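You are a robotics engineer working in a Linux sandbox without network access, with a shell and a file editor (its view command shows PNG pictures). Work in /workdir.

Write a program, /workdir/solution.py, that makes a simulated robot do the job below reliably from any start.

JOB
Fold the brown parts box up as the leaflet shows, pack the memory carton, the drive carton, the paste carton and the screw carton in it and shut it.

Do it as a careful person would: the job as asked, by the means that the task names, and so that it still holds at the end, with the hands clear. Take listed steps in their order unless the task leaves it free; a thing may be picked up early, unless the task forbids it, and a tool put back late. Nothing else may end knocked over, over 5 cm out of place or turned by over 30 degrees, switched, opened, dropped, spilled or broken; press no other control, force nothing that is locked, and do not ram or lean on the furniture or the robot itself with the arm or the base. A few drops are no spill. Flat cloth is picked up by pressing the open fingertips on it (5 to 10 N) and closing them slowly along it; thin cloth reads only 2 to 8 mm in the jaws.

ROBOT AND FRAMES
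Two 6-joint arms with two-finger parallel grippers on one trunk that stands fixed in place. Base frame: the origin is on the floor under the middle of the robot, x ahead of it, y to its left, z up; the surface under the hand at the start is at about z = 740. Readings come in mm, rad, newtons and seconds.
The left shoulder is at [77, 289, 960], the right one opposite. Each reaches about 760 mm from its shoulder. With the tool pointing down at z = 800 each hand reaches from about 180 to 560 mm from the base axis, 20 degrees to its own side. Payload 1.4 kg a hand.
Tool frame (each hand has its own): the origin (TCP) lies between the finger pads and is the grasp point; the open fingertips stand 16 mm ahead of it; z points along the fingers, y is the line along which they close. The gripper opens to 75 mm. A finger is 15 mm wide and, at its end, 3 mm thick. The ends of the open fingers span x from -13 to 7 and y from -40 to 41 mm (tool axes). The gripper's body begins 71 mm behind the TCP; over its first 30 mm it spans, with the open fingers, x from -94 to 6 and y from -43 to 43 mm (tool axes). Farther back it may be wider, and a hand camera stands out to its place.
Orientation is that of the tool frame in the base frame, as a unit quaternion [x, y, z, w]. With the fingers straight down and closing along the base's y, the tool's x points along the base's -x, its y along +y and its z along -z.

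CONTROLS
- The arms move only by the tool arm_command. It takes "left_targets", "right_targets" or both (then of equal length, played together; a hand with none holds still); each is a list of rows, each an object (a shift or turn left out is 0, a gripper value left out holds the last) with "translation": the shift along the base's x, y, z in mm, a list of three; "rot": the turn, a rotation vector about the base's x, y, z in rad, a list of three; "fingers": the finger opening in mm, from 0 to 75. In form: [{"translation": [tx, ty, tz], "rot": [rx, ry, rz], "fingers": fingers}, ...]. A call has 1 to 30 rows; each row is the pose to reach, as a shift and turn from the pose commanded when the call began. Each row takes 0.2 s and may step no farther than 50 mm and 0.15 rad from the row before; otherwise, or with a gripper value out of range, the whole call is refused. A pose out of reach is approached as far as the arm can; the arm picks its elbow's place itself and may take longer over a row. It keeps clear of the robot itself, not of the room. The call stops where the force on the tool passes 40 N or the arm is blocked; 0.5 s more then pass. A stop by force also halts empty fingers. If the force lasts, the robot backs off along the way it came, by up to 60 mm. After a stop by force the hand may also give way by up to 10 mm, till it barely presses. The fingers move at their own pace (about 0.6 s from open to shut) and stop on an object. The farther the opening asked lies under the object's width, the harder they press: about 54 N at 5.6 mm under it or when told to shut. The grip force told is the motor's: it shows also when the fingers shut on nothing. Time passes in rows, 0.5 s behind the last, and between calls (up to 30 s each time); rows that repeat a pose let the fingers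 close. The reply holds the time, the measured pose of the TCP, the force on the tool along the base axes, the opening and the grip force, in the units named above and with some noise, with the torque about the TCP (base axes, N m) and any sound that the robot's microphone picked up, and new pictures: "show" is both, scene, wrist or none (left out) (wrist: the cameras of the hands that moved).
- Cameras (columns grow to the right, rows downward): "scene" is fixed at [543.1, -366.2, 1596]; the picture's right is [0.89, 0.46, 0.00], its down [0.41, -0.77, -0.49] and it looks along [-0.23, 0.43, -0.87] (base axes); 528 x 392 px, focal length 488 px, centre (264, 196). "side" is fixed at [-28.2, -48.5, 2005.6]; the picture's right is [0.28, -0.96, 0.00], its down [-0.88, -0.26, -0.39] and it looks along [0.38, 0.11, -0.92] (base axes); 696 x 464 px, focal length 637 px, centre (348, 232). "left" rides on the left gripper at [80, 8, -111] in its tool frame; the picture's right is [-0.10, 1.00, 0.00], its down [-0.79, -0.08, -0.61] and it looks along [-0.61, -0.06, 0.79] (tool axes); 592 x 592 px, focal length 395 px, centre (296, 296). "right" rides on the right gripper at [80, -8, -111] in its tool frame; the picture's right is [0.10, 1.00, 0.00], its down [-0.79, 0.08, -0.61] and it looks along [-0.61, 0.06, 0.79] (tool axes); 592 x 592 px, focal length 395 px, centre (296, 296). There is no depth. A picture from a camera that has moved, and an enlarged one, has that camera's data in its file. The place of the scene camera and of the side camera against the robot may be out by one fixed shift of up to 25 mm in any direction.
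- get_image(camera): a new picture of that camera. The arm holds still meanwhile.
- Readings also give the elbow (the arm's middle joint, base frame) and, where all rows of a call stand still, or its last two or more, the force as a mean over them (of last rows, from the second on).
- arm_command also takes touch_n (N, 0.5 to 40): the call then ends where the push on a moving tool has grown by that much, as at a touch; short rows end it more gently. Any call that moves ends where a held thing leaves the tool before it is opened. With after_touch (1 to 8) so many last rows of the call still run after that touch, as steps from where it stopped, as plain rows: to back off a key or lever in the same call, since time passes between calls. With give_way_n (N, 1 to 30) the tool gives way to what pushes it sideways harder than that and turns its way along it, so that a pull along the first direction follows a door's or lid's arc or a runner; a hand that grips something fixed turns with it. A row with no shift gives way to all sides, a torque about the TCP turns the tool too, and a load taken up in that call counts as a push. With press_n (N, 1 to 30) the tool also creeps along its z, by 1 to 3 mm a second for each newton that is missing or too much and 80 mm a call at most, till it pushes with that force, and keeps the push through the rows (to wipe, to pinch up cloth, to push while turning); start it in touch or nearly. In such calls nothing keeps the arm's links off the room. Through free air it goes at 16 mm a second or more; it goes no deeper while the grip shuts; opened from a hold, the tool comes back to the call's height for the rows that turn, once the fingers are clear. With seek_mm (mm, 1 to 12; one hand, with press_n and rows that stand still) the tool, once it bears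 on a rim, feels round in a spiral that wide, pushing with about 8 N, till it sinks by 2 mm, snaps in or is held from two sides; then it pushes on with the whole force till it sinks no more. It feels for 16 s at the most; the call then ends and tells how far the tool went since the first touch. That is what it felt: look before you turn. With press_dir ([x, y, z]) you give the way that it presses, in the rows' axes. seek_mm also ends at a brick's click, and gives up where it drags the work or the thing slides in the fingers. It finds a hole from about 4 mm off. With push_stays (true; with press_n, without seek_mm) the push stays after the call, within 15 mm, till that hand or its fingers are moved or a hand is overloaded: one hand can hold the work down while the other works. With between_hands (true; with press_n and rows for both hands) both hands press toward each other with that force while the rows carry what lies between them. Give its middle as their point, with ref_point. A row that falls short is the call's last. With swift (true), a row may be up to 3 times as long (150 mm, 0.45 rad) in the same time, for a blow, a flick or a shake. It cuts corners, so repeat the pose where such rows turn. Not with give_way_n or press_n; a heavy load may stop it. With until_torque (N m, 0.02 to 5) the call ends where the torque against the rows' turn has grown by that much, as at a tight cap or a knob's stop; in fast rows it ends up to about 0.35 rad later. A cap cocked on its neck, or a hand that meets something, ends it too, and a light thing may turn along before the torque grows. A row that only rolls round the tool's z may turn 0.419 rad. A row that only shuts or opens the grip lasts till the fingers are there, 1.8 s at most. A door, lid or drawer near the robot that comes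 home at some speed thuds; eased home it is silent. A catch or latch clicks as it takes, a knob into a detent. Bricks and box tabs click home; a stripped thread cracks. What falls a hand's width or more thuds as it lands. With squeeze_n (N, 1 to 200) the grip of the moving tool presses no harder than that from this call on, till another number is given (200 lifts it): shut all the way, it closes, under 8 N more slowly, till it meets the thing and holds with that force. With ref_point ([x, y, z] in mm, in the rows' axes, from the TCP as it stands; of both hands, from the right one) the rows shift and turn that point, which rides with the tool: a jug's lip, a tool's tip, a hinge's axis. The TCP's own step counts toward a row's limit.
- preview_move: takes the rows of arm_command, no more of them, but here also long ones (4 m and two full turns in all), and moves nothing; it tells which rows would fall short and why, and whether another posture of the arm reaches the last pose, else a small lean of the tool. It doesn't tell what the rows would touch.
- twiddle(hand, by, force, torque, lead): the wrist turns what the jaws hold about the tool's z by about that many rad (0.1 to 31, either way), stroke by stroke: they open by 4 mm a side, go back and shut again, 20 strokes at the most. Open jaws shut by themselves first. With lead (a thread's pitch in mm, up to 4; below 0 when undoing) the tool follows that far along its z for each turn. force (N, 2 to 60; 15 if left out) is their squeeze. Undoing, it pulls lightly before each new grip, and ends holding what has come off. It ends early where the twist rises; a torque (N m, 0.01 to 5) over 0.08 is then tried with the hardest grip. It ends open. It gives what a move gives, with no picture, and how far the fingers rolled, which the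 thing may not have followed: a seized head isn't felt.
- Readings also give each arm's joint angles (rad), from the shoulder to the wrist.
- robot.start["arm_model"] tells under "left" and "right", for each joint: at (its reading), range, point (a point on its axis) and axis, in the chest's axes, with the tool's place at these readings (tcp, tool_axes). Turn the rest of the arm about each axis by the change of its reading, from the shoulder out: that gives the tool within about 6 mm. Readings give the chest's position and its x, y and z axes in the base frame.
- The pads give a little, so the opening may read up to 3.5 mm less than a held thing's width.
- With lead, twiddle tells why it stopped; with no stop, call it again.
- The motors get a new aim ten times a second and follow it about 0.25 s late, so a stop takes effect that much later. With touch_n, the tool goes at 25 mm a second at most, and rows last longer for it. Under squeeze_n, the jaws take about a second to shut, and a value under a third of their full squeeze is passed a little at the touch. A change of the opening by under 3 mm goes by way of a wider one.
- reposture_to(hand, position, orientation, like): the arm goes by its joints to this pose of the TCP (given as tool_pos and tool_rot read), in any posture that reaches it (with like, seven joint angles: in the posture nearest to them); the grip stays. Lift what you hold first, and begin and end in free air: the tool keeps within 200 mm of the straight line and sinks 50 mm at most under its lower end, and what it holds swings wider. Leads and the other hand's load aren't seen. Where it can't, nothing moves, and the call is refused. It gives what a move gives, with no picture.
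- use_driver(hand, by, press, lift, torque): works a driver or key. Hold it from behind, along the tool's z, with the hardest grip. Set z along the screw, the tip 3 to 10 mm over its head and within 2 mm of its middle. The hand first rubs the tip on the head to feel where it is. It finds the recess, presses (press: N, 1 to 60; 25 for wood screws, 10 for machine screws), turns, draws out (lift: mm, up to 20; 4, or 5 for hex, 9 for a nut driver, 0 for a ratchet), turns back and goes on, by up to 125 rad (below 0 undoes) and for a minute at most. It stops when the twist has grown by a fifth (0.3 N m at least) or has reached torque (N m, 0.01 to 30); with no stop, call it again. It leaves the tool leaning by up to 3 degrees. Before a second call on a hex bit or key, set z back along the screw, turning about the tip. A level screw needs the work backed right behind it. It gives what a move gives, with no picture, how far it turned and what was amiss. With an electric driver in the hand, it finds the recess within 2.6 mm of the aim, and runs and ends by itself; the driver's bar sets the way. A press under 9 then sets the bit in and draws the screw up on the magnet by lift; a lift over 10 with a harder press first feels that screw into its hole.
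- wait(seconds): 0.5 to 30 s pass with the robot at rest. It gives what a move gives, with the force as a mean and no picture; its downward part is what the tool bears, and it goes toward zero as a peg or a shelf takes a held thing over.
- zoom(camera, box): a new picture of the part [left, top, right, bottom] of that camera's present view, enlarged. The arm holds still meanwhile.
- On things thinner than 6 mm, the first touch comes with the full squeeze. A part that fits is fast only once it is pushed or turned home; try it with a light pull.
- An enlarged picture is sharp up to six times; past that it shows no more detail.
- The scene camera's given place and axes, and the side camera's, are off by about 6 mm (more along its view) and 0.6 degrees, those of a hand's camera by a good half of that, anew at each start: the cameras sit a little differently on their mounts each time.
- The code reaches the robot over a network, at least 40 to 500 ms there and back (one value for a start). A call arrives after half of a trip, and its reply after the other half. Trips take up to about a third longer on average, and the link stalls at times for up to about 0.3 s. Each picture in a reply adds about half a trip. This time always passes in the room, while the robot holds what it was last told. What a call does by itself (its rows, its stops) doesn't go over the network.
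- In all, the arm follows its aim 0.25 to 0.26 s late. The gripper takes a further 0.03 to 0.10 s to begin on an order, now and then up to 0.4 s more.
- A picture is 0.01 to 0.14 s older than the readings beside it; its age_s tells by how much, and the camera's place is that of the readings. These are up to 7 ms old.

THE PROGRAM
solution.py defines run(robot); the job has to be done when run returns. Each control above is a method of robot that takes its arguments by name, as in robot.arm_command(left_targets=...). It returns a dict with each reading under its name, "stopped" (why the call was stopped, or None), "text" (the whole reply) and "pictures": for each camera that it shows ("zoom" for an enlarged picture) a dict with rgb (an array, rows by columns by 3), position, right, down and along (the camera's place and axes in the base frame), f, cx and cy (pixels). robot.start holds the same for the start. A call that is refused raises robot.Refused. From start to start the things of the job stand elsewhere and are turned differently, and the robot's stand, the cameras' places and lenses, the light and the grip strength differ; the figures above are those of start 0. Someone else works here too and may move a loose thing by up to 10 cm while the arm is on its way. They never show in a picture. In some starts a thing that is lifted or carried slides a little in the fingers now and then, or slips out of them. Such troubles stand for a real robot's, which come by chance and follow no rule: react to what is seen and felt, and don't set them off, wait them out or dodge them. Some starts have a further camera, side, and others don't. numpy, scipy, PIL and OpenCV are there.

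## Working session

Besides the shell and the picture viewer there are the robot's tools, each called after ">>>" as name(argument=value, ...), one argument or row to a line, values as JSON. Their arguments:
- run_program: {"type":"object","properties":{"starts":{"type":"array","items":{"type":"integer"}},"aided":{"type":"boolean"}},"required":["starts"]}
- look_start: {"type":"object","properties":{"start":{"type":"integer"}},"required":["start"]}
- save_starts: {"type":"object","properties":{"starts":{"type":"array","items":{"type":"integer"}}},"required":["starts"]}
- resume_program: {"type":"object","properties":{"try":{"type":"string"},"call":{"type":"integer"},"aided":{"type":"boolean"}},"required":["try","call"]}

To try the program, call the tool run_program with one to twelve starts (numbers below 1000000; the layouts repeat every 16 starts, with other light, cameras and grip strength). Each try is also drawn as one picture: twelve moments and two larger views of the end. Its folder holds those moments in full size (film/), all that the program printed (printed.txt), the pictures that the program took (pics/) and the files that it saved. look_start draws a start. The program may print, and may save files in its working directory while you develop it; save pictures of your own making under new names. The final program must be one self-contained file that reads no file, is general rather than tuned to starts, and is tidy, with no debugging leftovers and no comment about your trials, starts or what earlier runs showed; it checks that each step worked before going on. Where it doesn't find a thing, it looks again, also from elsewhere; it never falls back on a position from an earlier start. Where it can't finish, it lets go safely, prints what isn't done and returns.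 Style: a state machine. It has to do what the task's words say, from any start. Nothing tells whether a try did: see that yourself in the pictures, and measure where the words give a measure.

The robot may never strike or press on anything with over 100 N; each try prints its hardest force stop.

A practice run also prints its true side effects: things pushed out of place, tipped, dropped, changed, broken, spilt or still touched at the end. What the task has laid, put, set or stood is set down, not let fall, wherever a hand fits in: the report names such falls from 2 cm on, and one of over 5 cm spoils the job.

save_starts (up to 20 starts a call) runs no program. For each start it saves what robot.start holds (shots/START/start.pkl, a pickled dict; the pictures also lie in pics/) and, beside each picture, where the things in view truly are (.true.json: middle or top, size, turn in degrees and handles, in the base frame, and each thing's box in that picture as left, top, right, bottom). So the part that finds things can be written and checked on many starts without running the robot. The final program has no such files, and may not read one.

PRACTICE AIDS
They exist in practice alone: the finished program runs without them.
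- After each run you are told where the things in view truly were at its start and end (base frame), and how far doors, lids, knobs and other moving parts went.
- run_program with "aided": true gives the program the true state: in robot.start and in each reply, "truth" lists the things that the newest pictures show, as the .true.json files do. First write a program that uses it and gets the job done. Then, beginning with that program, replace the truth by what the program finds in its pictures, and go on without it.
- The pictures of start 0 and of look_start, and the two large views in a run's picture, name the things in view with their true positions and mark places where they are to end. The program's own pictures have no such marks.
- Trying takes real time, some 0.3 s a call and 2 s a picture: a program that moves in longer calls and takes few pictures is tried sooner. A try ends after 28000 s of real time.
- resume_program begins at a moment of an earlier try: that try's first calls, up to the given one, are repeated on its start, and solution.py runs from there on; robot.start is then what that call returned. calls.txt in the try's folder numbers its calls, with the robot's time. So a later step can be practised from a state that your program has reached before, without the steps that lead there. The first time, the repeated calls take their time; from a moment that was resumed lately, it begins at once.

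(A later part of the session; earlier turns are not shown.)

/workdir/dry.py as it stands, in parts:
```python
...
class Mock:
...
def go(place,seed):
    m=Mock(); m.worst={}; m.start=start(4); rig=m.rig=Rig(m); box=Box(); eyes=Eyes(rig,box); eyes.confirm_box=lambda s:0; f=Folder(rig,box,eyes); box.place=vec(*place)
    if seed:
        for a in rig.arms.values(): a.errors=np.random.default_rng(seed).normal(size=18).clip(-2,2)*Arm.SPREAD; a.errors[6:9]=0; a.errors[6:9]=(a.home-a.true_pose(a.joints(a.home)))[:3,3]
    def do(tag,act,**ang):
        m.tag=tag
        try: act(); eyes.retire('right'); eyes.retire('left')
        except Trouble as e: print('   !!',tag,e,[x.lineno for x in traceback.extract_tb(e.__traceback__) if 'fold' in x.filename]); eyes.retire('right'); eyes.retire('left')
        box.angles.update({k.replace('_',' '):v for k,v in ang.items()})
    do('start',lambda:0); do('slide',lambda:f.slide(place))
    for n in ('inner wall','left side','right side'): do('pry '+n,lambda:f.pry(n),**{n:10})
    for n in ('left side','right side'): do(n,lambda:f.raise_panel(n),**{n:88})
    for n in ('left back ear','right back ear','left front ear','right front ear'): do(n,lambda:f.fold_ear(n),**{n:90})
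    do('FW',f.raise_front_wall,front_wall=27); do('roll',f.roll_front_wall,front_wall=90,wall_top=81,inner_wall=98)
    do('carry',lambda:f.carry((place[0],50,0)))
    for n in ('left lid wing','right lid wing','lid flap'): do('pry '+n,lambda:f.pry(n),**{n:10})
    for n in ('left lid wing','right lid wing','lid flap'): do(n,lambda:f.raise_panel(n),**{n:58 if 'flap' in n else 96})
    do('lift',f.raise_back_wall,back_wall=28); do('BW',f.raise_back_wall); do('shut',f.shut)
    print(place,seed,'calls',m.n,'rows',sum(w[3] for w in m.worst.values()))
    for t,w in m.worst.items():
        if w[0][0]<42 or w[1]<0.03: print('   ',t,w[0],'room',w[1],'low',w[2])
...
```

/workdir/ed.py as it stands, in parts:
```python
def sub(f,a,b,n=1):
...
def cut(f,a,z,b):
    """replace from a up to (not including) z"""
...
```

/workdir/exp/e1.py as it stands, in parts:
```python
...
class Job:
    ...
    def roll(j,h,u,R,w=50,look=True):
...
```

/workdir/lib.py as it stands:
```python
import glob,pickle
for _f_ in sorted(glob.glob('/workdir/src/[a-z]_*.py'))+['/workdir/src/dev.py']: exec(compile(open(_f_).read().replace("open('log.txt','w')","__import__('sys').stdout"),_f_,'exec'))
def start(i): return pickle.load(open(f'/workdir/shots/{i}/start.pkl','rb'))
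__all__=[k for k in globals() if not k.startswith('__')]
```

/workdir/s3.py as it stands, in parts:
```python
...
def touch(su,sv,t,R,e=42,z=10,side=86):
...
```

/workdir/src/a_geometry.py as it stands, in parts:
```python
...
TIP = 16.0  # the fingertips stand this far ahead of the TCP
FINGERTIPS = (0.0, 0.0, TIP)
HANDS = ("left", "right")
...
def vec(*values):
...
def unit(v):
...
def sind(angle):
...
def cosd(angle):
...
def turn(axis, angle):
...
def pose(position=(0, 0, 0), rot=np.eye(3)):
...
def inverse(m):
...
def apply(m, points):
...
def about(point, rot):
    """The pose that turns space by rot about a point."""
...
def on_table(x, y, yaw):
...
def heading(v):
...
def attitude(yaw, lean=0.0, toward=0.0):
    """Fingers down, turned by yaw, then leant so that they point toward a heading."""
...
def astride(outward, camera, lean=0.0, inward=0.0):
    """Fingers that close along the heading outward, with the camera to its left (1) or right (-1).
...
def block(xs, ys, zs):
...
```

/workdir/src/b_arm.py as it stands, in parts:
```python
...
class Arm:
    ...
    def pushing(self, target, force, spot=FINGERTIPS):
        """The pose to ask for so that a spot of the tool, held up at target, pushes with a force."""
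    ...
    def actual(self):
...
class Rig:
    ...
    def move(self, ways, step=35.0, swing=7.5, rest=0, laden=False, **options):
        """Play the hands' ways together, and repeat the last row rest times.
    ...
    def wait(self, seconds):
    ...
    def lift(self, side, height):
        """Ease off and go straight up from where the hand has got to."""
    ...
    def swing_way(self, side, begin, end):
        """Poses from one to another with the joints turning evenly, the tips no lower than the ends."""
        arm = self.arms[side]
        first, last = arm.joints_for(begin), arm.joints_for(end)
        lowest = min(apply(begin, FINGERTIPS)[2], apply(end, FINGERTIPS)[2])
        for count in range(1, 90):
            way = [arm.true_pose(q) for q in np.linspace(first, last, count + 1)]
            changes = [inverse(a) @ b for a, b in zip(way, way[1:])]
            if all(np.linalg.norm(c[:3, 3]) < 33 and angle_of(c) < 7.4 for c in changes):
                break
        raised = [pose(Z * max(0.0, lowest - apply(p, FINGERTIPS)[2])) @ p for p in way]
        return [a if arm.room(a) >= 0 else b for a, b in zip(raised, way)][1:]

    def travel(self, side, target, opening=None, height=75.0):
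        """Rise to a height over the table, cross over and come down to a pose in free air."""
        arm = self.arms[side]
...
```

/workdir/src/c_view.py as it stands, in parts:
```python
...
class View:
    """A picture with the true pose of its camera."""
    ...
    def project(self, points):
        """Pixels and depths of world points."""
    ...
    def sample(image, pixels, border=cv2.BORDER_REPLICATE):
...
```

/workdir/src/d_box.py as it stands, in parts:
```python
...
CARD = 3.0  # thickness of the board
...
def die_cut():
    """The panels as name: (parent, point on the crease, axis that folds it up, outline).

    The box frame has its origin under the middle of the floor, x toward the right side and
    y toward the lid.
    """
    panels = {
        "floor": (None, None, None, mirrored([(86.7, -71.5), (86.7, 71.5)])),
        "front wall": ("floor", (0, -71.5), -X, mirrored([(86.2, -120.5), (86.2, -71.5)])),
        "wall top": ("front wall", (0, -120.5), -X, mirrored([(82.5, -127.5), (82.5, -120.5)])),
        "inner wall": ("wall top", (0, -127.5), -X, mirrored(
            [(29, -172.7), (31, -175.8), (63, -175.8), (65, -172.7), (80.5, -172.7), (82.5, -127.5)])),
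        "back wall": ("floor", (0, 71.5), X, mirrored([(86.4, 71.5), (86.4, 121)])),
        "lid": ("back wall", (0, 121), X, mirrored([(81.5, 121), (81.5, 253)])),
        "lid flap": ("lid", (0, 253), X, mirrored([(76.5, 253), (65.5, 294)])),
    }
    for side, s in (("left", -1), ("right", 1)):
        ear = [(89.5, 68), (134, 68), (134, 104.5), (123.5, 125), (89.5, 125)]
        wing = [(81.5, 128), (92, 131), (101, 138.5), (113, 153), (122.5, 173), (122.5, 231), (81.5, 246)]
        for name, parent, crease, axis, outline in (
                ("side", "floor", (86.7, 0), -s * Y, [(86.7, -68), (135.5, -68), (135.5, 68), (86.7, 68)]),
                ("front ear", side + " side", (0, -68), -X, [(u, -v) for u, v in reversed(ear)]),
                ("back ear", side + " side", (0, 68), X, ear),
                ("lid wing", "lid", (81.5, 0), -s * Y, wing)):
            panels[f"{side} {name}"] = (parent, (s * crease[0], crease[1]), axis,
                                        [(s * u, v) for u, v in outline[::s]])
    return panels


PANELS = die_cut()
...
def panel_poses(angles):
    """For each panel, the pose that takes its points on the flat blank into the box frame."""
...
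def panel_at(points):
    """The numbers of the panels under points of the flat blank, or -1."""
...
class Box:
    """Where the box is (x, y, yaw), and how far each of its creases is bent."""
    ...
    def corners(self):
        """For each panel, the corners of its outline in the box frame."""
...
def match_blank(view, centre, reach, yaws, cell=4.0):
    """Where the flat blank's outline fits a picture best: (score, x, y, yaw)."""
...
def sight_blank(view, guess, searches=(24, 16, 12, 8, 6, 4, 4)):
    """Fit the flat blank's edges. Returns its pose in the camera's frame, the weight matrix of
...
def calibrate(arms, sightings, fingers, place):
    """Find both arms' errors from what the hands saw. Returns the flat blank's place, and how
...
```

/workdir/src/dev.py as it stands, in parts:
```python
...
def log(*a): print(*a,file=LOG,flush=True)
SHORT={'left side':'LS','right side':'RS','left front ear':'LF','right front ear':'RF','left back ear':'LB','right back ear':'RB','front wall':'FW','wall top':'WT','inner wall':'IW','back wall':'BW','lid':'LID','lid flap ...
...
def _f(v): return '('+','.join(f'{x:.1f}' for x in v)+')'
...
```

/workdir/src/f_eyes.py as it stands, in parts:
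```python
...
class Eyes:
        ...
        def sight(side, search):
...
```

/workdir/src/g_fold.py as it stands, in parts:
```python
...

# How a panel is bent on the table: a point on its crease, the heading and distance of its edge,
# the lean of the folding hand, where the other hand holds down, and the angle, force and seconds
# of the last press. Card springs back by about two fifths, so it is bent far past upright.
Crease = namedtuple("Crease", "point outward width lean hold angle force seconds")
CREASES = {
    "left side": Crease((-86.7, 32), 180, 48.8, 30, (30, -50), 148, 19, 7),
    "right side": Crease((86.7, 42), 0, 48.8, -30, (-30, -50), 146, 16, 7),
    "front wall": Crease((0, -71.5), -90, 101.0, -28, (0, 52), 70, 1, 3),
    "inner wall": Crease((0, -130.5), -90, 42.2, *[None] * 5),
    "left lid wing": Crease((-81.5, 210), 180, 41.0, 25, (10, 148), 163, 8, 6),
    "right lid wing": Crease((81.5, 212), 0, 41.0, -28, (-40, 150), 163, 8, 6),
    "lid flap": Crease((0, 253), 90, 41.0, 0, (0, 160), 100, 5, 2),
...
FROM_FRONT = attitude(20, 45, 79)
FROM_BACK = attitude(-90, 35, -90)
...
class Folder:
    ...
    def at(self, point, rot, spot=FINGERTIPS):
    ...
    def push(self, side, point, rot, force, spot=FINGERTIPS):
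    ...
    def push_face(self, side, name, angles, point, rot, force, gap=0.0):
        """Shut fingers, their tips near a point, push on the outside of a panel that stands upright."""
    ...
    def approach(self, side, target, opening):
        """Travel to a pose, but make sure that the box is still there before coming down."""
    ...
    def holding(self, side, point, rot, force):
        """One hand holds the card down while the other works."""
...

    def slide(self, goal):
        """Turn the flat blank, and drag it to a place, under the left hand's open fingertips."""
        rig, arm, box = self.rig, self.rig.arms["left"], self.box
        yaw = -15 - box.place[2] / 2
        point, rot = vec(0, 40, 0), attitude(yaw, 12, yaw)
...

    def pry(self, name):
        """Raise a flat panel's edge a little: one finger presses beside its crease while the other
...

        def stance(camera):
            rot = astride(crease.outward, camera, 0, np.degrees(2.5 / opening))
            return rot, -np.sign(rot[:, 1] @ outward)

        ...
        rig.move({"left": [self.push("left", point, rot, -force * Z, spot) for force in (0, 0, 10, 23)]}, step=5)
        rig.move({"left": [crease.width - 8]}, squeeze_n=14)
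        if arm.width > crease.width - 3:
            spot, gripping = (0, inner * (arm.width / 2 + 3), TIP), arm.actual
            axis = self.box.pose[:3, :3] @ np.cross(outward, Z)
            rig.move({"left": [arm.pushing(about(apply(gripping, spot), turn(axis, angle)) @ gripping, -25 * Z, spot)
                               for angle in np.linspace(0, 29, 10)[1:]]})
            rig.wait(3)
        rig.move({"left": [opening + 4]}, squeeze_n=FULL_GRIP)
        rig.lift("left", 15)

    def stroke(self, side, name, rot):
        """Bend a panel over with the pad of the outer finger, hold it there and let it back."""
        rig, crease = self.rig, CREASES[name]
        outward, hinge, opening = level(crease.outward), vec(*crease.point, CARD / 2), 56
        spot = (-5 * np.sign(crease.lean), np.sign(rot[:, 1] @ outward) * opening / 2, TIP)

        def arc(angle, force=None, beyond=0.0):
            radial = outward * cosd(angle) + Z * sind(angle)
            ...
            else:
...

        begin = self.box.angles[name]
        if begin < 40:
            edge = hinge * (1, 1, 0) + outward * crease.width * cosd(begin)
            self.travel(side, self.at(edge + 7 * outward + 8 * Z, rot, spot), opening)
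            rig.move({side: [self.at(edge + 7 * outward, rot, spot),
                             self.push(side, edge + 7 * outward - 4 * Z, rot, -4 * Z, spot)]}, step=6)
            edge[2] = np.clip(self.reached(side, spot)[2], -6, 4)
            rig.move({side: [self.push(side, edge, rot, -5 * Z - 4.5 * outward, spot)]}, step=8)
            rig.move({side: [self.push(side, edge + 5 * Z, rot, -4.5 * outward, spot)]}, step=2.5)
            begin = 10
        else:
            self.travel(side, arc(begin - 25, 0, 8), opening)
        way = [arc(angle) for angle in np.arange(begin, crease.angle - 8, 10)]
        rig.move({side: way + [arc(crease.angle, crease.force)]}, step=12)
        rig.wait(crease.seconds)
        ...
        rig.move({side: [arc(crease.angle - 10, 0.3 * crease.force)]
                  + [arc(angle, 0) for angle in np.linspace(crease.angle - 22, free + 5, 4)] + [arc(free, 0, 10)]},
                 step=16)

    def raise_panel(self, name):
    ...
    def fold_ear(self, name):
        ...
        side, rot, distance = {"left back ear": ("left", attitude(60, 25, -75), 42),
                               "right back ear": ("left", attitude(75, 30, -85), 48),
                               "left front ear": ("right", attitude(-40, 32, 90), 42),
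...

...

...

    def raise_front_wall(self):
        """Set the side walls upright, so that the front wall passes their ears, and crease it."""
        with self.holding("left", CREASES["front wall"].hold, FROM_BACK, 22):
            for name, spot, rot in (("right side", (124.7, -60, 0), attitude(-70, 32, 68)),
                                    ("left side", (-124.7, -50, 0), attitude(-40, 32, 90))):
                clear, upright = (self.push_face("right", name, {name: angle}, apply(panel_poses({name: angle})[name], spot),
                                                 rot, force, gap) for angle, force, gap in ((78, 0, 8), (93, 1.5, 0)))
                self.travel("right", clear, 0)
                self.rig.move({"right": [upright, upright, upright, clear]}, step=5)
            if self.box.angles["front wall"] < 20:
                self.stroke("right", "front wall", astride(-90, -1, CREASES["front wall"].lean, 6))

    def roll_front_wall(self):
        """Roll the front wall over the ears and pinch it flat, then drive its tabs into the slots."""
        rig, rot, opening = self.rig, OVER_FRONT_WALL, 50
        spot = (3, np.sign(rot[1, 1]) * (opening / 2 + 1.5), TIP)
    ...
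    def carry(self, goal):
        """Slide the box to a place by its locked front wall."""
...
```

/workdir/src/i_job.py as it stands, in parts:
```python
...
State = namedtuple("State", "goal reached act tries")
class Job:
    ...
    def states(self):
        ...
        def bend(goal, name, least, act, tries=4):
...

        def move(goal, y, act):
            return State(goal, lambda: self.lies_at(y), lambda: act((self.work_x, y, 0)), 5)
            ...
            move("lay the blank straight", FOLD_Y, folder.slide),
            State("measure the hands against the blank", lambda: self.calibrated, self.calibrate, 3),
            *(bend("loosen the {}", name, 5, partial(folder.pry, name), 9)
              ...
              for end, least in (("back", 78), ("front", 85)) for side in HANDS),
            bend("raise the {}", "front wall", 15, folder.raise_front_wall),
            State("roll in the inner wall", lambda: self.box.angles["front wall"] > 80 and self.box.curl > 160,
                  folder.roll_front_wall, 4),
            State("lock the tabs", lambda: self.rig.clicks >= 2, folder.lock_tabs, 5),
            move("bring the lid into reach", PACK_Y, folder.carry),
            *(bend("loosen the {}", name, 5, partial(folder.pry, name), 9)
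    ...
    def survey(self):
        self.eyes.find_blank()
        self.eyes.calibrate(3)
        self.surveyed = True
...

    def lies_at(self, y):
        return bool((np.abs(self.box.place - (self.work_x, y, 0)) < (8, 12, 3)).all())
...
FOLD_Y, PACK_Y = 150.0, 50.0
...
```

View /workdir/pics/m.png

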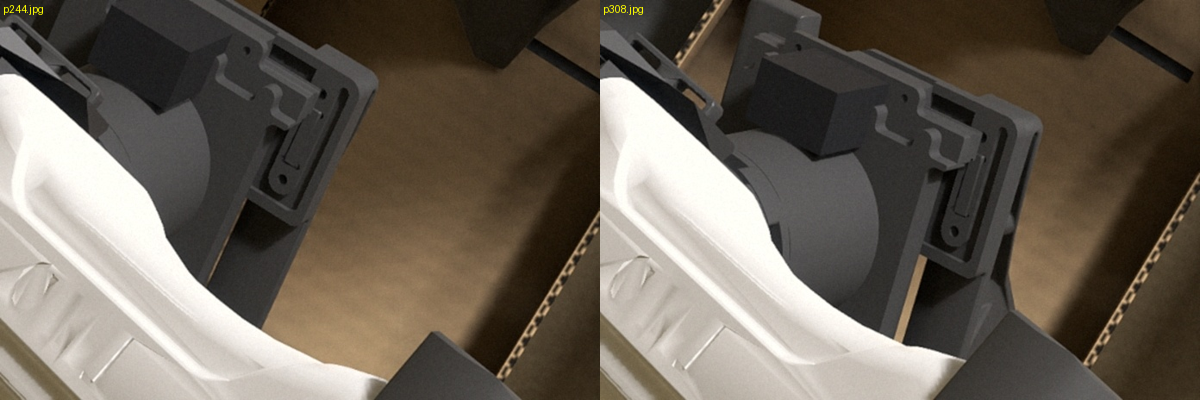

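```bash
cd /workdir; for r in 0 3 4; do python3 an3.py 070_start$r "raise the front" LS,RS,FW | sed 's/([^)]*) l([^)]*) F([^)]*)//g'; done; python3 an3.py 070_start3 "roll in" LS,FW,WT,IW | head -2 | sed 's/ F([^)]*)//g'; python3 an3.py 070_start0 "roll in" LS,FW,WT,IW | sed 's/ F([^)]*)//g'; python3 an3.py 070_start0 "shut" BW,LID,FL,LW,RW | sed 's/ F([^)]*)//g'; grep -h -E "g[345][0-9.]+/(9|1[0-9]) " -B2 runs/070*/log.txt | grep -E "g(49|5[0-9])\.[0-9]/[0-3] dz" | awk '{print $1,$4,$6,$8}' | tr '\n' ';'
```

```text
0 #303  LS=79 RS=88 |  LS=79 RS=88 |  LS=79 RS=88 |  LS=79 RS=88 |  LS=79 RS=88 |  LS=79 RS=88 FW=55 |  LS=79 RS=88 FW=29 =>  LS=79  RS=88  FW=29
3 #272  LS=79 RS=88 |  LS=82 RS=88 |  LS=82 RS=88 |  LS=82 RS=88 |  LS=82 RS=88 |  LS=82 RS=88 FW=9 |  LS=82 RS=88 FW=9 =>  LS=82  RS=88  FW=9
3 #300  LS=82 RS=88 FW=9 |  LS=77 RS=88 FW=9 |  LS=77 RS=88 FW=4 |  LS=77 RS=88 FW=4 |  LS=77 RS=88 FW=6 |  LS=77 RS=88 FW=57 |  LS=77 RS=88 FW=29 =>  LS=77  RS=88  FW=29
4 #286  LS=80 RS=88 |  LS=86 RS=88 |  LS=86 RS=88 |  LS=86 RS=88 |  LS=86 RS=88 |  LS=86 RS=88 FW=57 |  LS=86 RS=88 FW=29 =>  LS=86  RS=88  FW=29
3 #336 (2.9,-67.6,45.4) l(12,14,24) LS=80 FW=91 WT=14 IW=90 | (5.4,-60.2,33.2) l(6,-1,23) LS=83 FW=91 WT=19 IW=109 | (6.7,-62.8,32.2) l(5,-4,19) LS=85 FW=91 WT=28 IW=116 | (7.0,-65.0,24.4) l(6,-4,11) LS=87 FW=91 WT=42 IW=127 | (6.6,-63.7,20.8) l(5,-2,8) LS=87 FW=90 WT=43 IW=124 | (6.3,-68.7,18.1) l(5,-5,5) LS=88 FW=90 WT=50 IW=123 | (6.4,-69.8,17.8) l(5,-6,5) LS=88 FW=91 WT=57 IW=122 | (6.4,-69.8,17.7) l(5,-6,5) LS=88 FW=90 WT=59 IW=120 | (3.5,-63.6,21.4) l(3,4,-3) LS=88 FW=88 WT=46 IW=108 | (-4.6,-72.3,4.3) l(24,16,15) LS=88 FW=90 WT=60 IW=119 =>  LS=88  FW=52  WT=34  IW=72
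3 #372 (-4.7,-70.7,28.4) l(5,11,7) LS=90 FW=86 WT=40 IW=104 | (-1.0,-60.2,11.5) l(1,-1,1) LS=88 FW=89 WT=49 IW=111 | (-0.9,-61.6,11.2) l(-2,-3,-2) LS=88 FW=89 WT=48 IW=114 | (0.3,-64.0,11.4) l(-0,-4,-2) LS=88 FW=90 WT=50 IW=120 | (0.2,-65.1,11.4) l(-1,-3,-2) LS=88 FW=90 WT=53 IW=120 | (-0.5,-65.7,11.5) l(-1,-2,-1) LS=88 FW=90 WT=58 IW=120 | (-0.7,-66.0,11.3) l(-2,-3,-2) LS=88 FW=90 WT=58 IW=121 | (-0.8,-66.1,11.3) l(-2,-3,-2) LS=88 FW=90 WT=59 IW=120 | (1.1,-61.6,22.9) l(1,6,-1) LS=88 FW=88 WT=46 IW=107 | (-3.6,-70.0,8.8) l(25,18,19) LS=88 FW=90 WT=61 IW=119 =>  LS=88  FW=52  WT=34  IW=72
0 #339 (0.5,-68.6,28.5) l(9,14,6) LS=90 FW=88 WT=97 IW=38 | (-0.1,-60.3,13.8) l(1,-1,3) LS=90 FW=89 WT=96 IW=63 | (0.5,-61.0,13.7) l(-0,-2,1) LS=89 FW=90 WT=83 IW=81 | (-0.1,-61.8,13.8) l(-1,-2,1) LS=89 FW=90 WT=78 IW=90 | (0.1,-65.1,13.5) l(-1,-3,1) LS=88 FW=90 WT=70 IW=109 | (0.1,-66.9,13.0) l(-1,-4,0) LS=88 FW=90 WT=75 IW=104 | (-0.2,-66.7,12.9) l(-1,-3,-0) LS=89 FW=90 WT=76 IW=104 | (-0.3,-66.6,12.9) l(-1,-3,-0) LS=89 FW=90 WT=76 IW=104 | (-0.9,-66.9,22.6) l(-1,1,-1) LS=89 FW=90 WT=77 IW=102 =>  LS=89  FW=90  WT=80  IW=99
0 #578 (0.5,-105.3,40.8) l(0,-0,-1) BW=90 LID=62 FL=58 | (0.1,-54.2,80.5) l(-1,-5,-2) BW=90 LID=64 FL=103 | (0.6,-60.7,50.8) l(1,3,6) BW=86 LID=82 FL=92 | (-2.2,-49.4,51.2) l(-1,1,4) BW=87 LID=92 FL=88 =>  BW=88  LID=92  FL=87  LW=97  RW=102
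#82 tip(-0.3,-152.9,-1.8) F(3,-1,23) dz2.1;#96 tip(-112.3,30.1,-2.5) F(-2,-1,24) dz1.9;#110 tip(-111.3,30.2,-2.5) F(-2,-0,22) dz2.0;#138 tip(110.8,41.4,-2.4) F(0,-0,22) dz-2.3;#354 tip(-103.9,207.9,-2.4) F(-0,-1,18) dz2.0;#368 tip(101.9,210.2,-2.5) F(0,0,20) dz-2.2;#382 tip(101.1,211.0,-2.3) F(-5,1,20) dz-2.4;#396 tip(0.3,274.2,-2.2) F(2,-1,21) dz-1.9;#91 tip(-2.1,-151.6,-1.4) F(-4,5,24) dz2.2;#105 tip(-113.4,31.4,-2.8) F(-2,0,25) dz1.9;#119 tip(108.9,41.2,-2.9) F(-6,2,22) dz-2.5;#133 tip(110.4,41.4,-2.7) F(3,-1,21) dz-2.4;#79 tip(-0.7,-153.1,-1.1) F(2,-2,23) dz1.7;#93 tip(-113.3,31.8,-1.7) F(0,0,21) dz1.9;#107 tip(109.4,41.0,-3.0) F(1,-2,22) dz-2.4;#121 tip(110.4,40.9,-3.0) F(-1,0,21) dz-2.5;#93 tip(-2.0,-150.1,-0.9) F(-4,2,26) dz2.0;#107 tip(-115.7,33.9,-1.5) F(-0,-0,25) dz1.4;#121 tip(109.3,41.2,-1.2) F(-2,-0,21) dz-2.9;#135 tip(109.6,42.6,-1.2) F(0,-1,24) dz-2.5;#337 tip(-108.4,210.1,-1.6) F(-1,-2,25) dz1.0;#351 tip(-107.7,212.4,-2.2) F(-0,-2,25) dz1.4;#365 tip(100.0,210.4,-1.6) F(-1,0,25) dz-2.5;#379 tip(99.1,210.4,-1.6) F(-8,0,25) dz-2.8;#393 tip(99.5,210.0,-1.5) F(-6,0,23) dz-2.6;#407 tip(1.1,275.2,-1.3) F(3,1,26) dz-1.9;
```

```bash
cd /workdir
python3 - <<'E'
from ed import *
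cut('g_','    def slide(self, goal):','    def pry(self','''    def touch(self, side, point, rot):
        """Set the shut fingertips on the flat blank. Returns the pose at which they meet it."""
        rot = self.box.pose[:3, :3].T @ rot
        self.approach(side, self.at((*point, 14), rot), 0)
        self.rig.move({side: [self.at((*point, -2), rot)]}, step=5)
        return self.rig.arms[side].actual

    def drag_blank(self, goal):
        """Drag the flat blank to a place under the left hand's fingertips."""
        rig, arm = self.rig, self.rig.arms["left"]
        shift = vec(*(goal - self.box.place[:2]), 0)
        aim = end = pose(shift + 2 * unit(shift)) @ self.touch("left", (0, 30), attitude(-15, 24, -15))
        self.box.place[:2] = goal
        for _ in range(2):
            rig.move({"left": [arm.pushing(aim, 2.5 * unit(shift) - 7 * Z)]}, step=10)
            aim = pose((apply(end, FINGERTIPS) - apply(arm.actual, FINGERTIPS)) * (1, 1, 0)) @ aim
        rig.lift("left", 15)

    def turn_blank(self):
        """Turn the flat blank straight: the left hand pins it and the right one leads it round."""
        rig, box = self.rig, self.box
        left, right = rig.arms.values()
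        pin = self.touch("left", (0, 55), FROM_BACK)
        rig.move({"left": [left.pushing(pin, -6 * Z)]})
        lead = self.touch("right", (0, -152), FROM_FRONT)
        pivot, yaw = apply(pin, FINGERTIPS), box.place[2]
        straight = heading(apply(lead, FINGERTIPS) - pivot) - yaw
        box.place = vec(*(about(pivot, turn(Z, -yaw)) @ box.pose)[:2, 3], 0)
        angles = np.linspace(0, -yaw, 6)
        for _ in range(3):
            rig.move({"right": [right.pushing(about(pivot, turn(Z, angle)) @ lead, 3 * np.sign(angle) * X - 9 * Z)
                                for angle in angles]}, step=8)
            angles = [angles[-1] + straight - heading(apply(right.actual, FINGERTIPS) - apply(left.actual, FINGERTIPS))]
        for side in HANDS[::-1]:
            rig.lift(side, 15)

''')
sub('g_','''            rot = astride(crease.outward, camera, 0, np.degrees(2.5 / opening))''','''            rot = astride(crease.outward, camera, 0, np.degrees(2.2 / opening))''')
cut('g_','''        rig.move({"left": [crease.width - 8]}, squeeze_n=14)''','''        rig.move({"left": [opening + 4]}''','''        axis = self.box.pose[:3, :3] @ np.cross(outward, Z)
        for _ in range(3):
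            # The outer fingertip has to hang beside the edge without bearing on the table.
            excess = inner * opening * arm.actual[2, 1] - (1.85, 1.6, 2.1)[self.tries % 3]
            if abs(excess) > 0.2:
                rig.move({"left": [about(apply(arm.actual, spot), turn(axis, np.degrees(excess / opening))) @ arm.aim]})
        rig.move({"left": [crease.width - 8]}, squeeze_n=14)
        if arm.width > crease.width - 1:
            spot, gripping = (0, inner * (arm.width / 2 + 3), TIP), arm.actual
            rig.move({"left": [arm.pushing(about(apply(gripping, spot), turn(axis, angle)) @ gripping, -25 * Z, spot)
                               for angle in np.linspace(0, 29, 10)[1:]]})
            rig.wait(3)
''')
cut('g_','''        def arc(angle, force=None, beyond=0.0):''','''        if begin < 40:''','''        begin = self.box.angles[name]

        def arc(angle, force=None, beyond=0.0):
            radial = outward * cosd(angle) + Z * sind(angle)
            onward = Z * cosd(angle) - outward * sind(angle)
            radius = crease.width + beyond - (np.interp(angle, (20, 50, 85), (0, 4, 12)) if begin < 40 else 12)
            if force is None:
                moment = crease.length * (0.6 + angle / 90) * np.interp(angle, (0.8 * begin, 1.7 * begin + 1), (0.2, 1))
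                load = onward * moment / crease.width - radial * np.interp(angle, (20, 45, 80), (4.5, 3, 0))
            else:
                load = force * (onward - 0.05 * radial)
            return self.push(side, hinge + radius * radial - onward * CARD / 2, rot, load, spot)

''')
sub('g_','arc(begin - 25, 0, 8), opening)','arc(begin - 28, 0, 12), opening)')
sub('g_','[arc(free, 0, 10)]','[arc(free, 0, 14)]')
sub('g_','"point outward width lean hold angle force seconds"','"point length outward width lean hold angle force seconds"')
sub('g_','a point on its crease, the heading and distance of its edge,','a point on its crease, the crease\'s length, the heading and distance of its edge,')
for a,n in (('(-86.7, 32)',136),('(86.7, 42)',136),('(0, -71.5)',172),('(0, -130.5)',165),('(-81.5, 210)',118),('(81.5, 212)',118),('(0, 253)',153)):
    sub('g_','Crease('+a+',','Crease('+a+f', {n},')
sub('g_','163, 8, 6)','163, 7, 6)',2)
sub('g_','146, 16, 7','146, 17, 7')
sub('g_','attitude(75, 30, -85), 48','attitude(95, 28, -85), 48')
cut('g_','    def raise_front_wall(self):','    def roll_front_wall','''    def raise_front_wall(self):
        """Crease the front wall, and set the side walls upright so that it can pass over their ears."""
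        with self.holding("left", CREASES["front wall"].hold, FROM_BACK, 22):
            if self.box.angles["front wall"] < 18:
                self.stroke("right", "front wall", astride(-90, -1, CREASES["front wall"].lean, 6))
            for name, spot, rot in (("right side", (124.7, -58, 0), attitude(-70, 32, 68)),
                                    ("left side", (-124.7, -50, 0), attitude(60, 22, 20))):
                if self.box.angles[name] < 86:
                    clear, upright = (
                        self.push_face("right", name, {name: angle}, apply(panel_poses({name: angle})[name], spot),
                                       rot, force, gap) for angle, force, gap in ((76, 0, 8), (93, 1.5 + self.tries / 2, 0)))
                    self.travel("right", clear, 0)
                    self.rig.move({"right": [upright, upright, upright, clear]}, step=5)

''')
cut('i_','        def move(goal, y, act):','            State("measure','''        return [
            State("find the things", lambda: self.surveyed, self.survey, 3),
            State("lay the blank straight", partial(self.lies_at, FOLD_Y), self.lay_blank, 7),
''')
sub('i_','''            bend("raise the {}", "front wall", 15, folder.raise_front_wall),
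''','''            State("raise the front wall", self.front_wall_is_ready, folder.raise_front_wall, 6),
''')
sub('i_','move("bring the lid into reach", PACK_Y, folder.carry),','State("bring the lid into reach", partial(self.lies_at, PACK_Y),\n                  lambda: folder.carry((self.work_x, PACK_Y, 0)), 5),')
sub('i_','''    def lies_at(self, y):''','''    def lay_blank(self):
        goal = vec(self.work_x, FOLD_Y)
        if abs(self.box.place[2]) >= 3 and np.linalg.norm(self.box.place[:2] - goal) < 30:
            self.folder.turn_blank()
        else:
            self.folder.drag_blank(goal)

    def front_wall_is_ready(self):
        angles = self.box.angles
        return angles["front wall"] >= 18 and min(angles["left side"], angles["right side"]) >= 84.5

    def lies_at(self, y):''')
sub('i_','self.eyes.calibrate(3)','self.eyes.calibrate(5)')
sub('./dry.py',"do('slide',lambda:f.slide(place))","box.place=vec(504,292,-20); do('slide',lambda:f.drag_blank(vec(*place[:2]))); do('turn',f.turn_blank); box.place=vec(*place[:2],20); do('turn2',f.turn_blank); box.place=vec(*place)")
sub('./dry.py',"f.raise_panel(n),**{n:88})","f.raise_panel(n),**{n:80})")
E
python3 dry.py "[((428,150,0),0),((395,150,0),0)]"
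```

```text
(428, 150, 0) 0 calls 286 rows 2249
    FW (25, 'body', 'f1') room 0.227 low 47
    roll (35, 'f1', 'body') room 0.394 low 47
    shut (35, 'f1', 'body') room 0.128 low 52
(395, 150, 0) 0 calls 286 rows 2232
    FW (24, 'body', 'f1') room 0.195 low 47
    roll (35, 'f1', 'body') room 0.394 low 47
    shut (35, 'f1', 'body') room 0.19 low 52
```

```bash
cd /workdir; sed -i 's/attitude(60, 22, 20)/attitude(105, 20, 20)/' src/g_fold.py; python3 dry.py "[((428,150,0),0),((395,150,0),0)]"; ls runs/0{68,69,70}*/d_*_box.pkl | wc -l; cat > ds.py <<'E'
from lib import *
def load(f):
    d=pickle.load(open(f,'rb')); V=[]
    for v in d['views']:
        w=View(dict(rgb=cv2.imdecode(v['jpg'],1),f=v['f'],cx=v['centre'][0]+.5,cy=v['centre'][1]+.5),v['pose'],v['side']); w.clear=cv2.imdecode(v['clear'],0); V.append(w)
    d['views']=V; return d
def draw(v,place,ang,scale=1):
    im=cv2.resize(v.rgb[...,::-1],None,fx=scale,fy=scale,interpolation=cv2.INTER_CUBIC).copy(); b=Box(); b.place=place; b.angles.update(ang)
    for c in b.corners().values(): cv2.polylines(im,[np.round(((v.project(apply(b.pose,c))[0]+.5)*scale-.5)*16).astype(np.int32)],True,(0,255,0),1,cv2.LINE_AA,4)
    return im
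def grid(ims,cols,h=None):
    h=h or max(i.shape[0] for i in ims); ims=[cv2.resize(i,(i.shape[1]*h//i.shape[0],h),interpolation=cv2.INTER_AREA) for i in ims]
    R=[np.hstack(ims[k:k+cols]) for k in range(0,len(ims),cols)]; W=max(r.shape[1] for r in R)
    cv2.imwrite('/workdir/pics/m.png',np.vstack([np.pad(r,((0,0),(0,W-r.shape[1]),(0,0))) for r in R]))
E
python3 - <<'E'
from ds import *
ims=[]
for f in ('0/d_0149','0/d_0303','4/d_0484'):
    ims+=[v.rgb[...,::-1] for v in load(f'runs/070_start{f}_box.pkl')['views']]
grid(ims,3,470)
E
```

```text
(428, 150, 0) 0 calls 286 rows 2253
    FW (39, 'body', 'f2') room 0.227 low 47
    roll (35, 'f1', 'body') room 0.394 low 47
    shut (35, 'f1', 'body') room 0.128 low 52
(395, 150, 0) 0 calls 286 rows 2235
    FW (40, 'body', 'f2') room 0.195 low 47
    roll (35, 'f1', 'body') room 0.394 low 47
    shut (35, 'f1', 'body') room 0.19 low 52
203
```

View /workdir/pics/m.png

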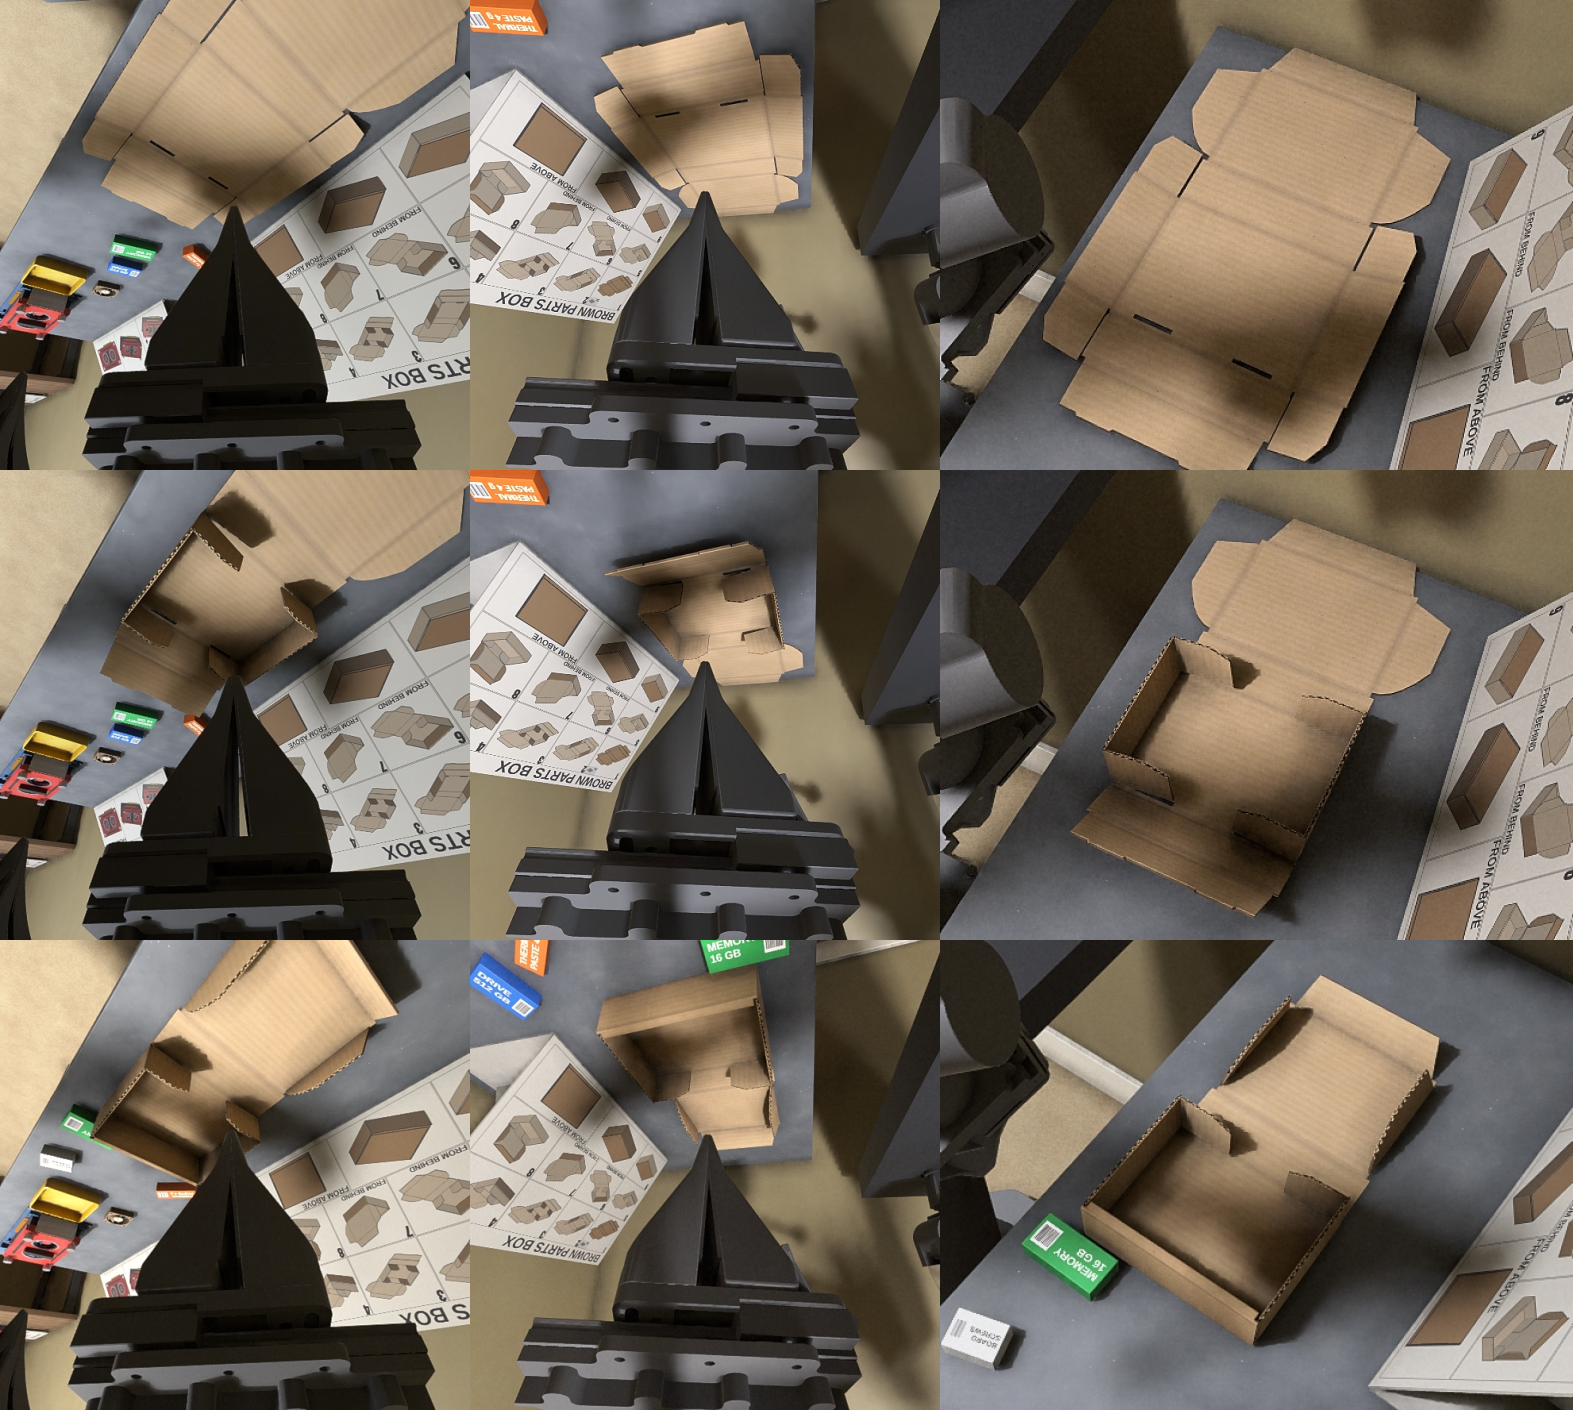

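```bash
cd /workdir; cat > src/e_fit.py <<'E'
# ---------------------------------------------------------------- the box in pictures

def rims(spacing=7.0):
    """Points round every panel: (place, direction, outward normal, face normal), and the panel's number."""
    frames, owners = [], []
    for number, (_, _, _, outline) in enumerate(PANELS.values()):
        for a, b in zip(np.array(outline, float), np.roll(np.array(outline, float), -1, 0)):
            count, along = round(np.linalg.norm(b - a) / spacing), unit(b - a)
            for share in (np.arange(count) + 0.5) / max(count, 1):
                frames.append([(*(a + share * (b - a)), CARD / 2, 1), (*along, 0, 0),
                               (along[1], -along[0], 0, 0), (0, 0, 1, 0)])
                owners.append(number)
    return np.array(frames).transpose(0, 2, 1), np.array(owners)


RIMS, RIM_OWNERS = rims()


def dot(a, b):
    return np.einsum("...i,...i->...", a, b)


def contours(panels, eye):
    """The edges of the folded box that show from a point, all in the box frame: points on them,
    points just beside them, and whether no other card lies behind them."""
    points, along, outward, face = (panels[RIM_OWNERS, :3] @ RIMS).transpose(2, 0, 1)
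    aside = unit(np.cross(along, points - eye))
    aside *= np.sign(dot(aside, outward))[:, None]
    points = points + face * np.sign(dot(aside, face))[:, None] * CARD / 2
    beside = points + 2 * aside
    flat = (np.r_[[eye], beside] - panels[:, None, :3, 3]) @ panels[:, :3, :3]
    origin, target = flat[:, :1], flat[:, 1:]
    share = origin[..., 2] / (origin[..., 2] - target[..., 2] + 1e-9)
    met = panel_at(origin + share[..., None] * (target - origin)) == np.arange(len(panels))[:, None]
    shown = ~(met & ((share < 1) | (np.abs(target[..., 2]) < 5))).any(0)
    return points[shown], beside[shown], ~met.any(0)[shown]


class Edges:
    """How well lines in a picture pass for edges of card, at one degree of blur."""

    def __init__(self, view, blur):
        self.view, self.blur = view, blur
        layers = []
        for layer, gain in ((np.log(view.smooth.sum(2) + 30), 3.5), (view.brown.clip(-0.15, 0.25), 9.0)):
            layer = cv2.GaussianBlur(layer, (0, 0), blur) * (gain * math.hypot(blur, 1))
            layers += [cv2.Sobel(layer, cv2.CV_32F, 1, 0), cv2.Sobel(layer, cv2.CV_32F, 0, 1)]
        self.slopes = np.dstack(layers)

    def rate(self, points, beside, outer):
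        """From -1 to 1 for each world point; 0 where it is out of sight."""
        view = self.view
        pixels = view.project(points)[0]
        across = unit(view.project(beside)[0] - pixels)
        slopes = view.sample(self.slopes, pixels)
        shade, colour = dot(slopes[..., :2], across), -dot(slopes[..., 2:], across)
        shade = shade ** 2 / (dot(slopes[..., :2], slopes[..., :2]) + 1)
        colour = colour * np.abs(colour) / (dot(slopes[..., 2:], slopes[..., 2:]) + 6)
        inside = view.sample(view.brown, pixels - (2 + self.blur) * across)
        rating = np.where(outer, colour + 0.2 * shade - 0.25, 0.8 * shade - 0.25) - np.interp(inside, (0, 0.1), (0.4, 0))
        return rating * view.sample(view.clear, pixels, cv2.BORDER_CONSTANT)


def shapes(name):
    """The ways in which the creases of a panel may be bent."""
    if name == "front wall":
        return [{name: wall, "wall top": max(0.0, 0.5 * curl - 10), "inner wall": min(curl, 0.5 * curl + 10)}
                for wall in range(0, 91, 3) for curl in range(0, 181, 6) if curl < 40 + 2 * wall]
    if name == "back wall":
        return [{name: wall, "lid": lid} for wall in range(0, 91, 3) for lid in range(-3, 97, 3) if lid < 25 + wall]
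    return [{name: angle} for angle in range(-50 if "ear" in name else 0, 131, 2)]


class BoxFit:
    """Fits the box's place and creases to some views. Each view may differ a little about the place."""

    def __init__(self, box, views):
        self.box, self.views = box, views
        self.coarse, self.fine = ([Edges(view, blur) for view in views] for blur in (2.5, 0.8))
        self.places = [box.place.copy() for _ in views]
        self.angles = dict(box.angles)

    def outlines(self, angles):
        panels = np.array(list(panel_poses(angles).values()))
        return [contours(panels, apply(inverse(on_table(*place)), view.pose[:3, 3]))
                for view, place in zip(self.views, self.places)]

    @staticmethod
    def rate(edges, outline, places):
        """The ratings of an outline's points, for each of some places."""
        poses = np.array([on_table(*place)[:3].T for place in places])
        points, beside = (part @ poses[:, :3] + poses[:, 3:] for part in outline[:2])
        return edges.rate(points, beside, outline[2])

    def shift(self, reach, swing):
        """Try all places within a reach and a turn."""
        span = np.arange(-reach, reach + 1, 5)
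        places = np.mean(self.places, 0) + block(span, span, np.arange(-swing, swing + 1, 2))
        outlines = [[part[outline[2]][::2] for part in outline] for outline in self.outlines(self.angles)]
        scores = [sum(self.rate(edges, outline, some).sum(1) for edges, outline in zip(self.coarse, outlines))
                  for some in np.array_split(places, len(places) // 2000 + 1)]
        self.places = [places[np.concatenate(scores).argmax()]] * len(self.views)

    def settle(self):
        """Let each view find its own best place nearby."""
        middle = np.mean(self.places, 0)
        for index, outline in enumerate(self.outlines(self.angles)):
            for size in (1.6, 1.6, 0.8, 0.4, 0.2):
                places = self.places[index] + size * block((-1, 0, 1), (-1, 0, 1), (-0.4, 0, 0.4))
                strays = (((places - middle) * (1, 1, 3)) ** 2).sum(1)
                self.places[index] = places[(self.rate(self.fine[index], outline, places).sum(1) - strays / 3).argmax()]

    def bend(self, changes, maps):
        """Take the best of some changes of the creases. What doesn't show is left as it was."""
        def score(angles):
            moved = sum(min(abs(angle - self.box.angles[name]), 12) for name, angle in angles.items())
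            return sum(self.rate(edges, outline, [place]).sum()
                       for edges, outline, place in zip(maps, self.outlines(angles), self.places)) - 0.15 * moved

        self.angles = max(({**self.angles, **change} for change in [{}] + changes), key=score)

    def polish(self, steps):
        self.settle()
        follower = {"front wall": "inner wall", "wall top": "inner wall", "back wall": "lid"}
        for name in self.angles:
            changes = [{name: self.angles[name] + sign * step} for step in steps for sign in (-1, 1)]
            if name in follower:
                total = self.angles[name] + self.angles[follower[name]]
                changes += [{**change, follower[name]: total - change[name] - (change[name] - self.angles[name]) / 2}
                            for change in changes]
            self.bend([change for change in changes if change[name] > -2 or "ear" in name], self.fine)

    def agreement(self):
        """For each view, the sum of the outline's ratings and how many of its points are in sight."""
        ratings = [self.rate(edges, outline, [place])[0][outline[2]]
                   for edges, outline, place in zip(self.fine, self.outlines(self.angles), self.places)]
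        return np.array([(rating.sum(), np.count_nonzero(rating)) for rating in ratings])

    @property
    def quality(self):
        total, count = self.agreement().sum(0)
        return total / max(count, 40)

    @property
    def place(self):
        return np.average(self.places, 0, self.agreement()[:, 0].clip(1e-3) ** 2)

    def run(self, worked, reach=20, swing=8):
        """Fit afresh after some panels were worked on."""
        self.shift(reach, swing)
        self.settle()
        for name in worked:
            self.bend(shapes(name), self.coarse if "wall" in name else self.fine)
        self.polish((2, 4, 6, 9, 12))
        self.polish((1, 2, 4))
        return self


E
cat > tfit.py <<'E'
from ds import *
import sys
def worked(goal):
    n=[k for k in SHORT if goal.endswith('the '+k)]
    if 'roll' in goal or 'lock' in goal: return ['front wall']
    if not n: return []
    n=n[0]
    if n in('lid','back wall'): return ['back wall','left lid wing','right lid wing','lid flap']
    return [n]+[k for k in PANELS if PANELS[k][0]==n and 'ear' in k]
def go(r):
    out=[]; prev=None; fix=None; n=0
    for f in sorted(glob.glob(r+'/d_*_box.pkl')):
        d=load(f)
        if 'measure' in d['goal']:
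            B=on_table(*d['before'][0]); fix=[]
            for v in d['views']:
                g=match_blank(v,d['before'][0],50,d['before'][0][2]+np.arange(-4,5,2))[1:] if v.side is None else d['before'][0]
                seen,w,k=sight_blank(v,on_table(*g)); fix.append(inverse(v.pose)@B@inverse(seen))
            box=Box(); box.place=d['before'][0].copy()
        if fix is None: continue
        for v,x in zip(d['views'],fix): v.pose=v.pose@x
        if 'bring' in d['goal']: box.place=d['before'][0].copy()
        t=time.time(); F=BoxFit(box,[d['views'][i] for i in USE]).run(worked(d['goal'])); t=time.time()-t
        box.place=F.place; box.angles=F.angles; e=F.place-d['place']; n+=1
        bad=[f"{SHORT[k]}{F.angles[k]:.0f}/{v:.0f}" for k,v in d['angles'].items() if k in d['fresh'] and abs(F.angles[k]-v)>3.5]
        if bad or abs(e).max()>1.6 or F.quality<.4: out.append(f"{f[-12:-8]} q{F.quality:.2f} {_f(e) if abs(e).max()>1.6 else ''} "+','.join(bad))
    return r[5:]+f' n={n} t={t:.1f} '+' | '.join(out) if n else ''
USE=eval(sys.argv[2]) if len(sys.argv)>2 else (0,1,2)
if __name__=='__main__':
    import multiprocessing as M; cv2.setNumThreads(1)
    for s in M.Pool(2).imap(go,sorted(glob.glob('runs/'+sys.argv[1]))): print(s)
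E
export OMP_NUM_THREADS=1 OPENBLAS_NUM_THREADS=1; time python3 tfit.py '070*'
```

```text
multiprocessing.pool.RemoteTraceback: 
"""
Traceback (most recent call last):
  File "/workdir/tfit.py", line 26, in go
    if bad or abs(e).max()>1.6 or F.quality<.4: out.append(f"{f[-12:-8]} q{F.quality:.2f} {_f(e) if abs(e).max()>1.6 else ''} "+','.join(bad))
                                                                                           ^^
NameError: name '_f' is not defined. Did you mean: 'f'?
"""

The above exception was the direct cause of the following exception:

Traceback (most recent call last):
  File "/workdir/tfit.py", line 31, in <module>
    for s in M.Pool(2).imap(go,sorted(glob.glob('runs/'+sys.argv[1]))): print(s)
             ~~~~~~~~~~~~~~^^^^^^^^^^^^^^^^^^^^^^^^^^^^^^^^^^^^^^^^^^^
NameError: name '_f' is not defined

real	0m2.451s
user	0m4.049s
sys	0m0.176s
```

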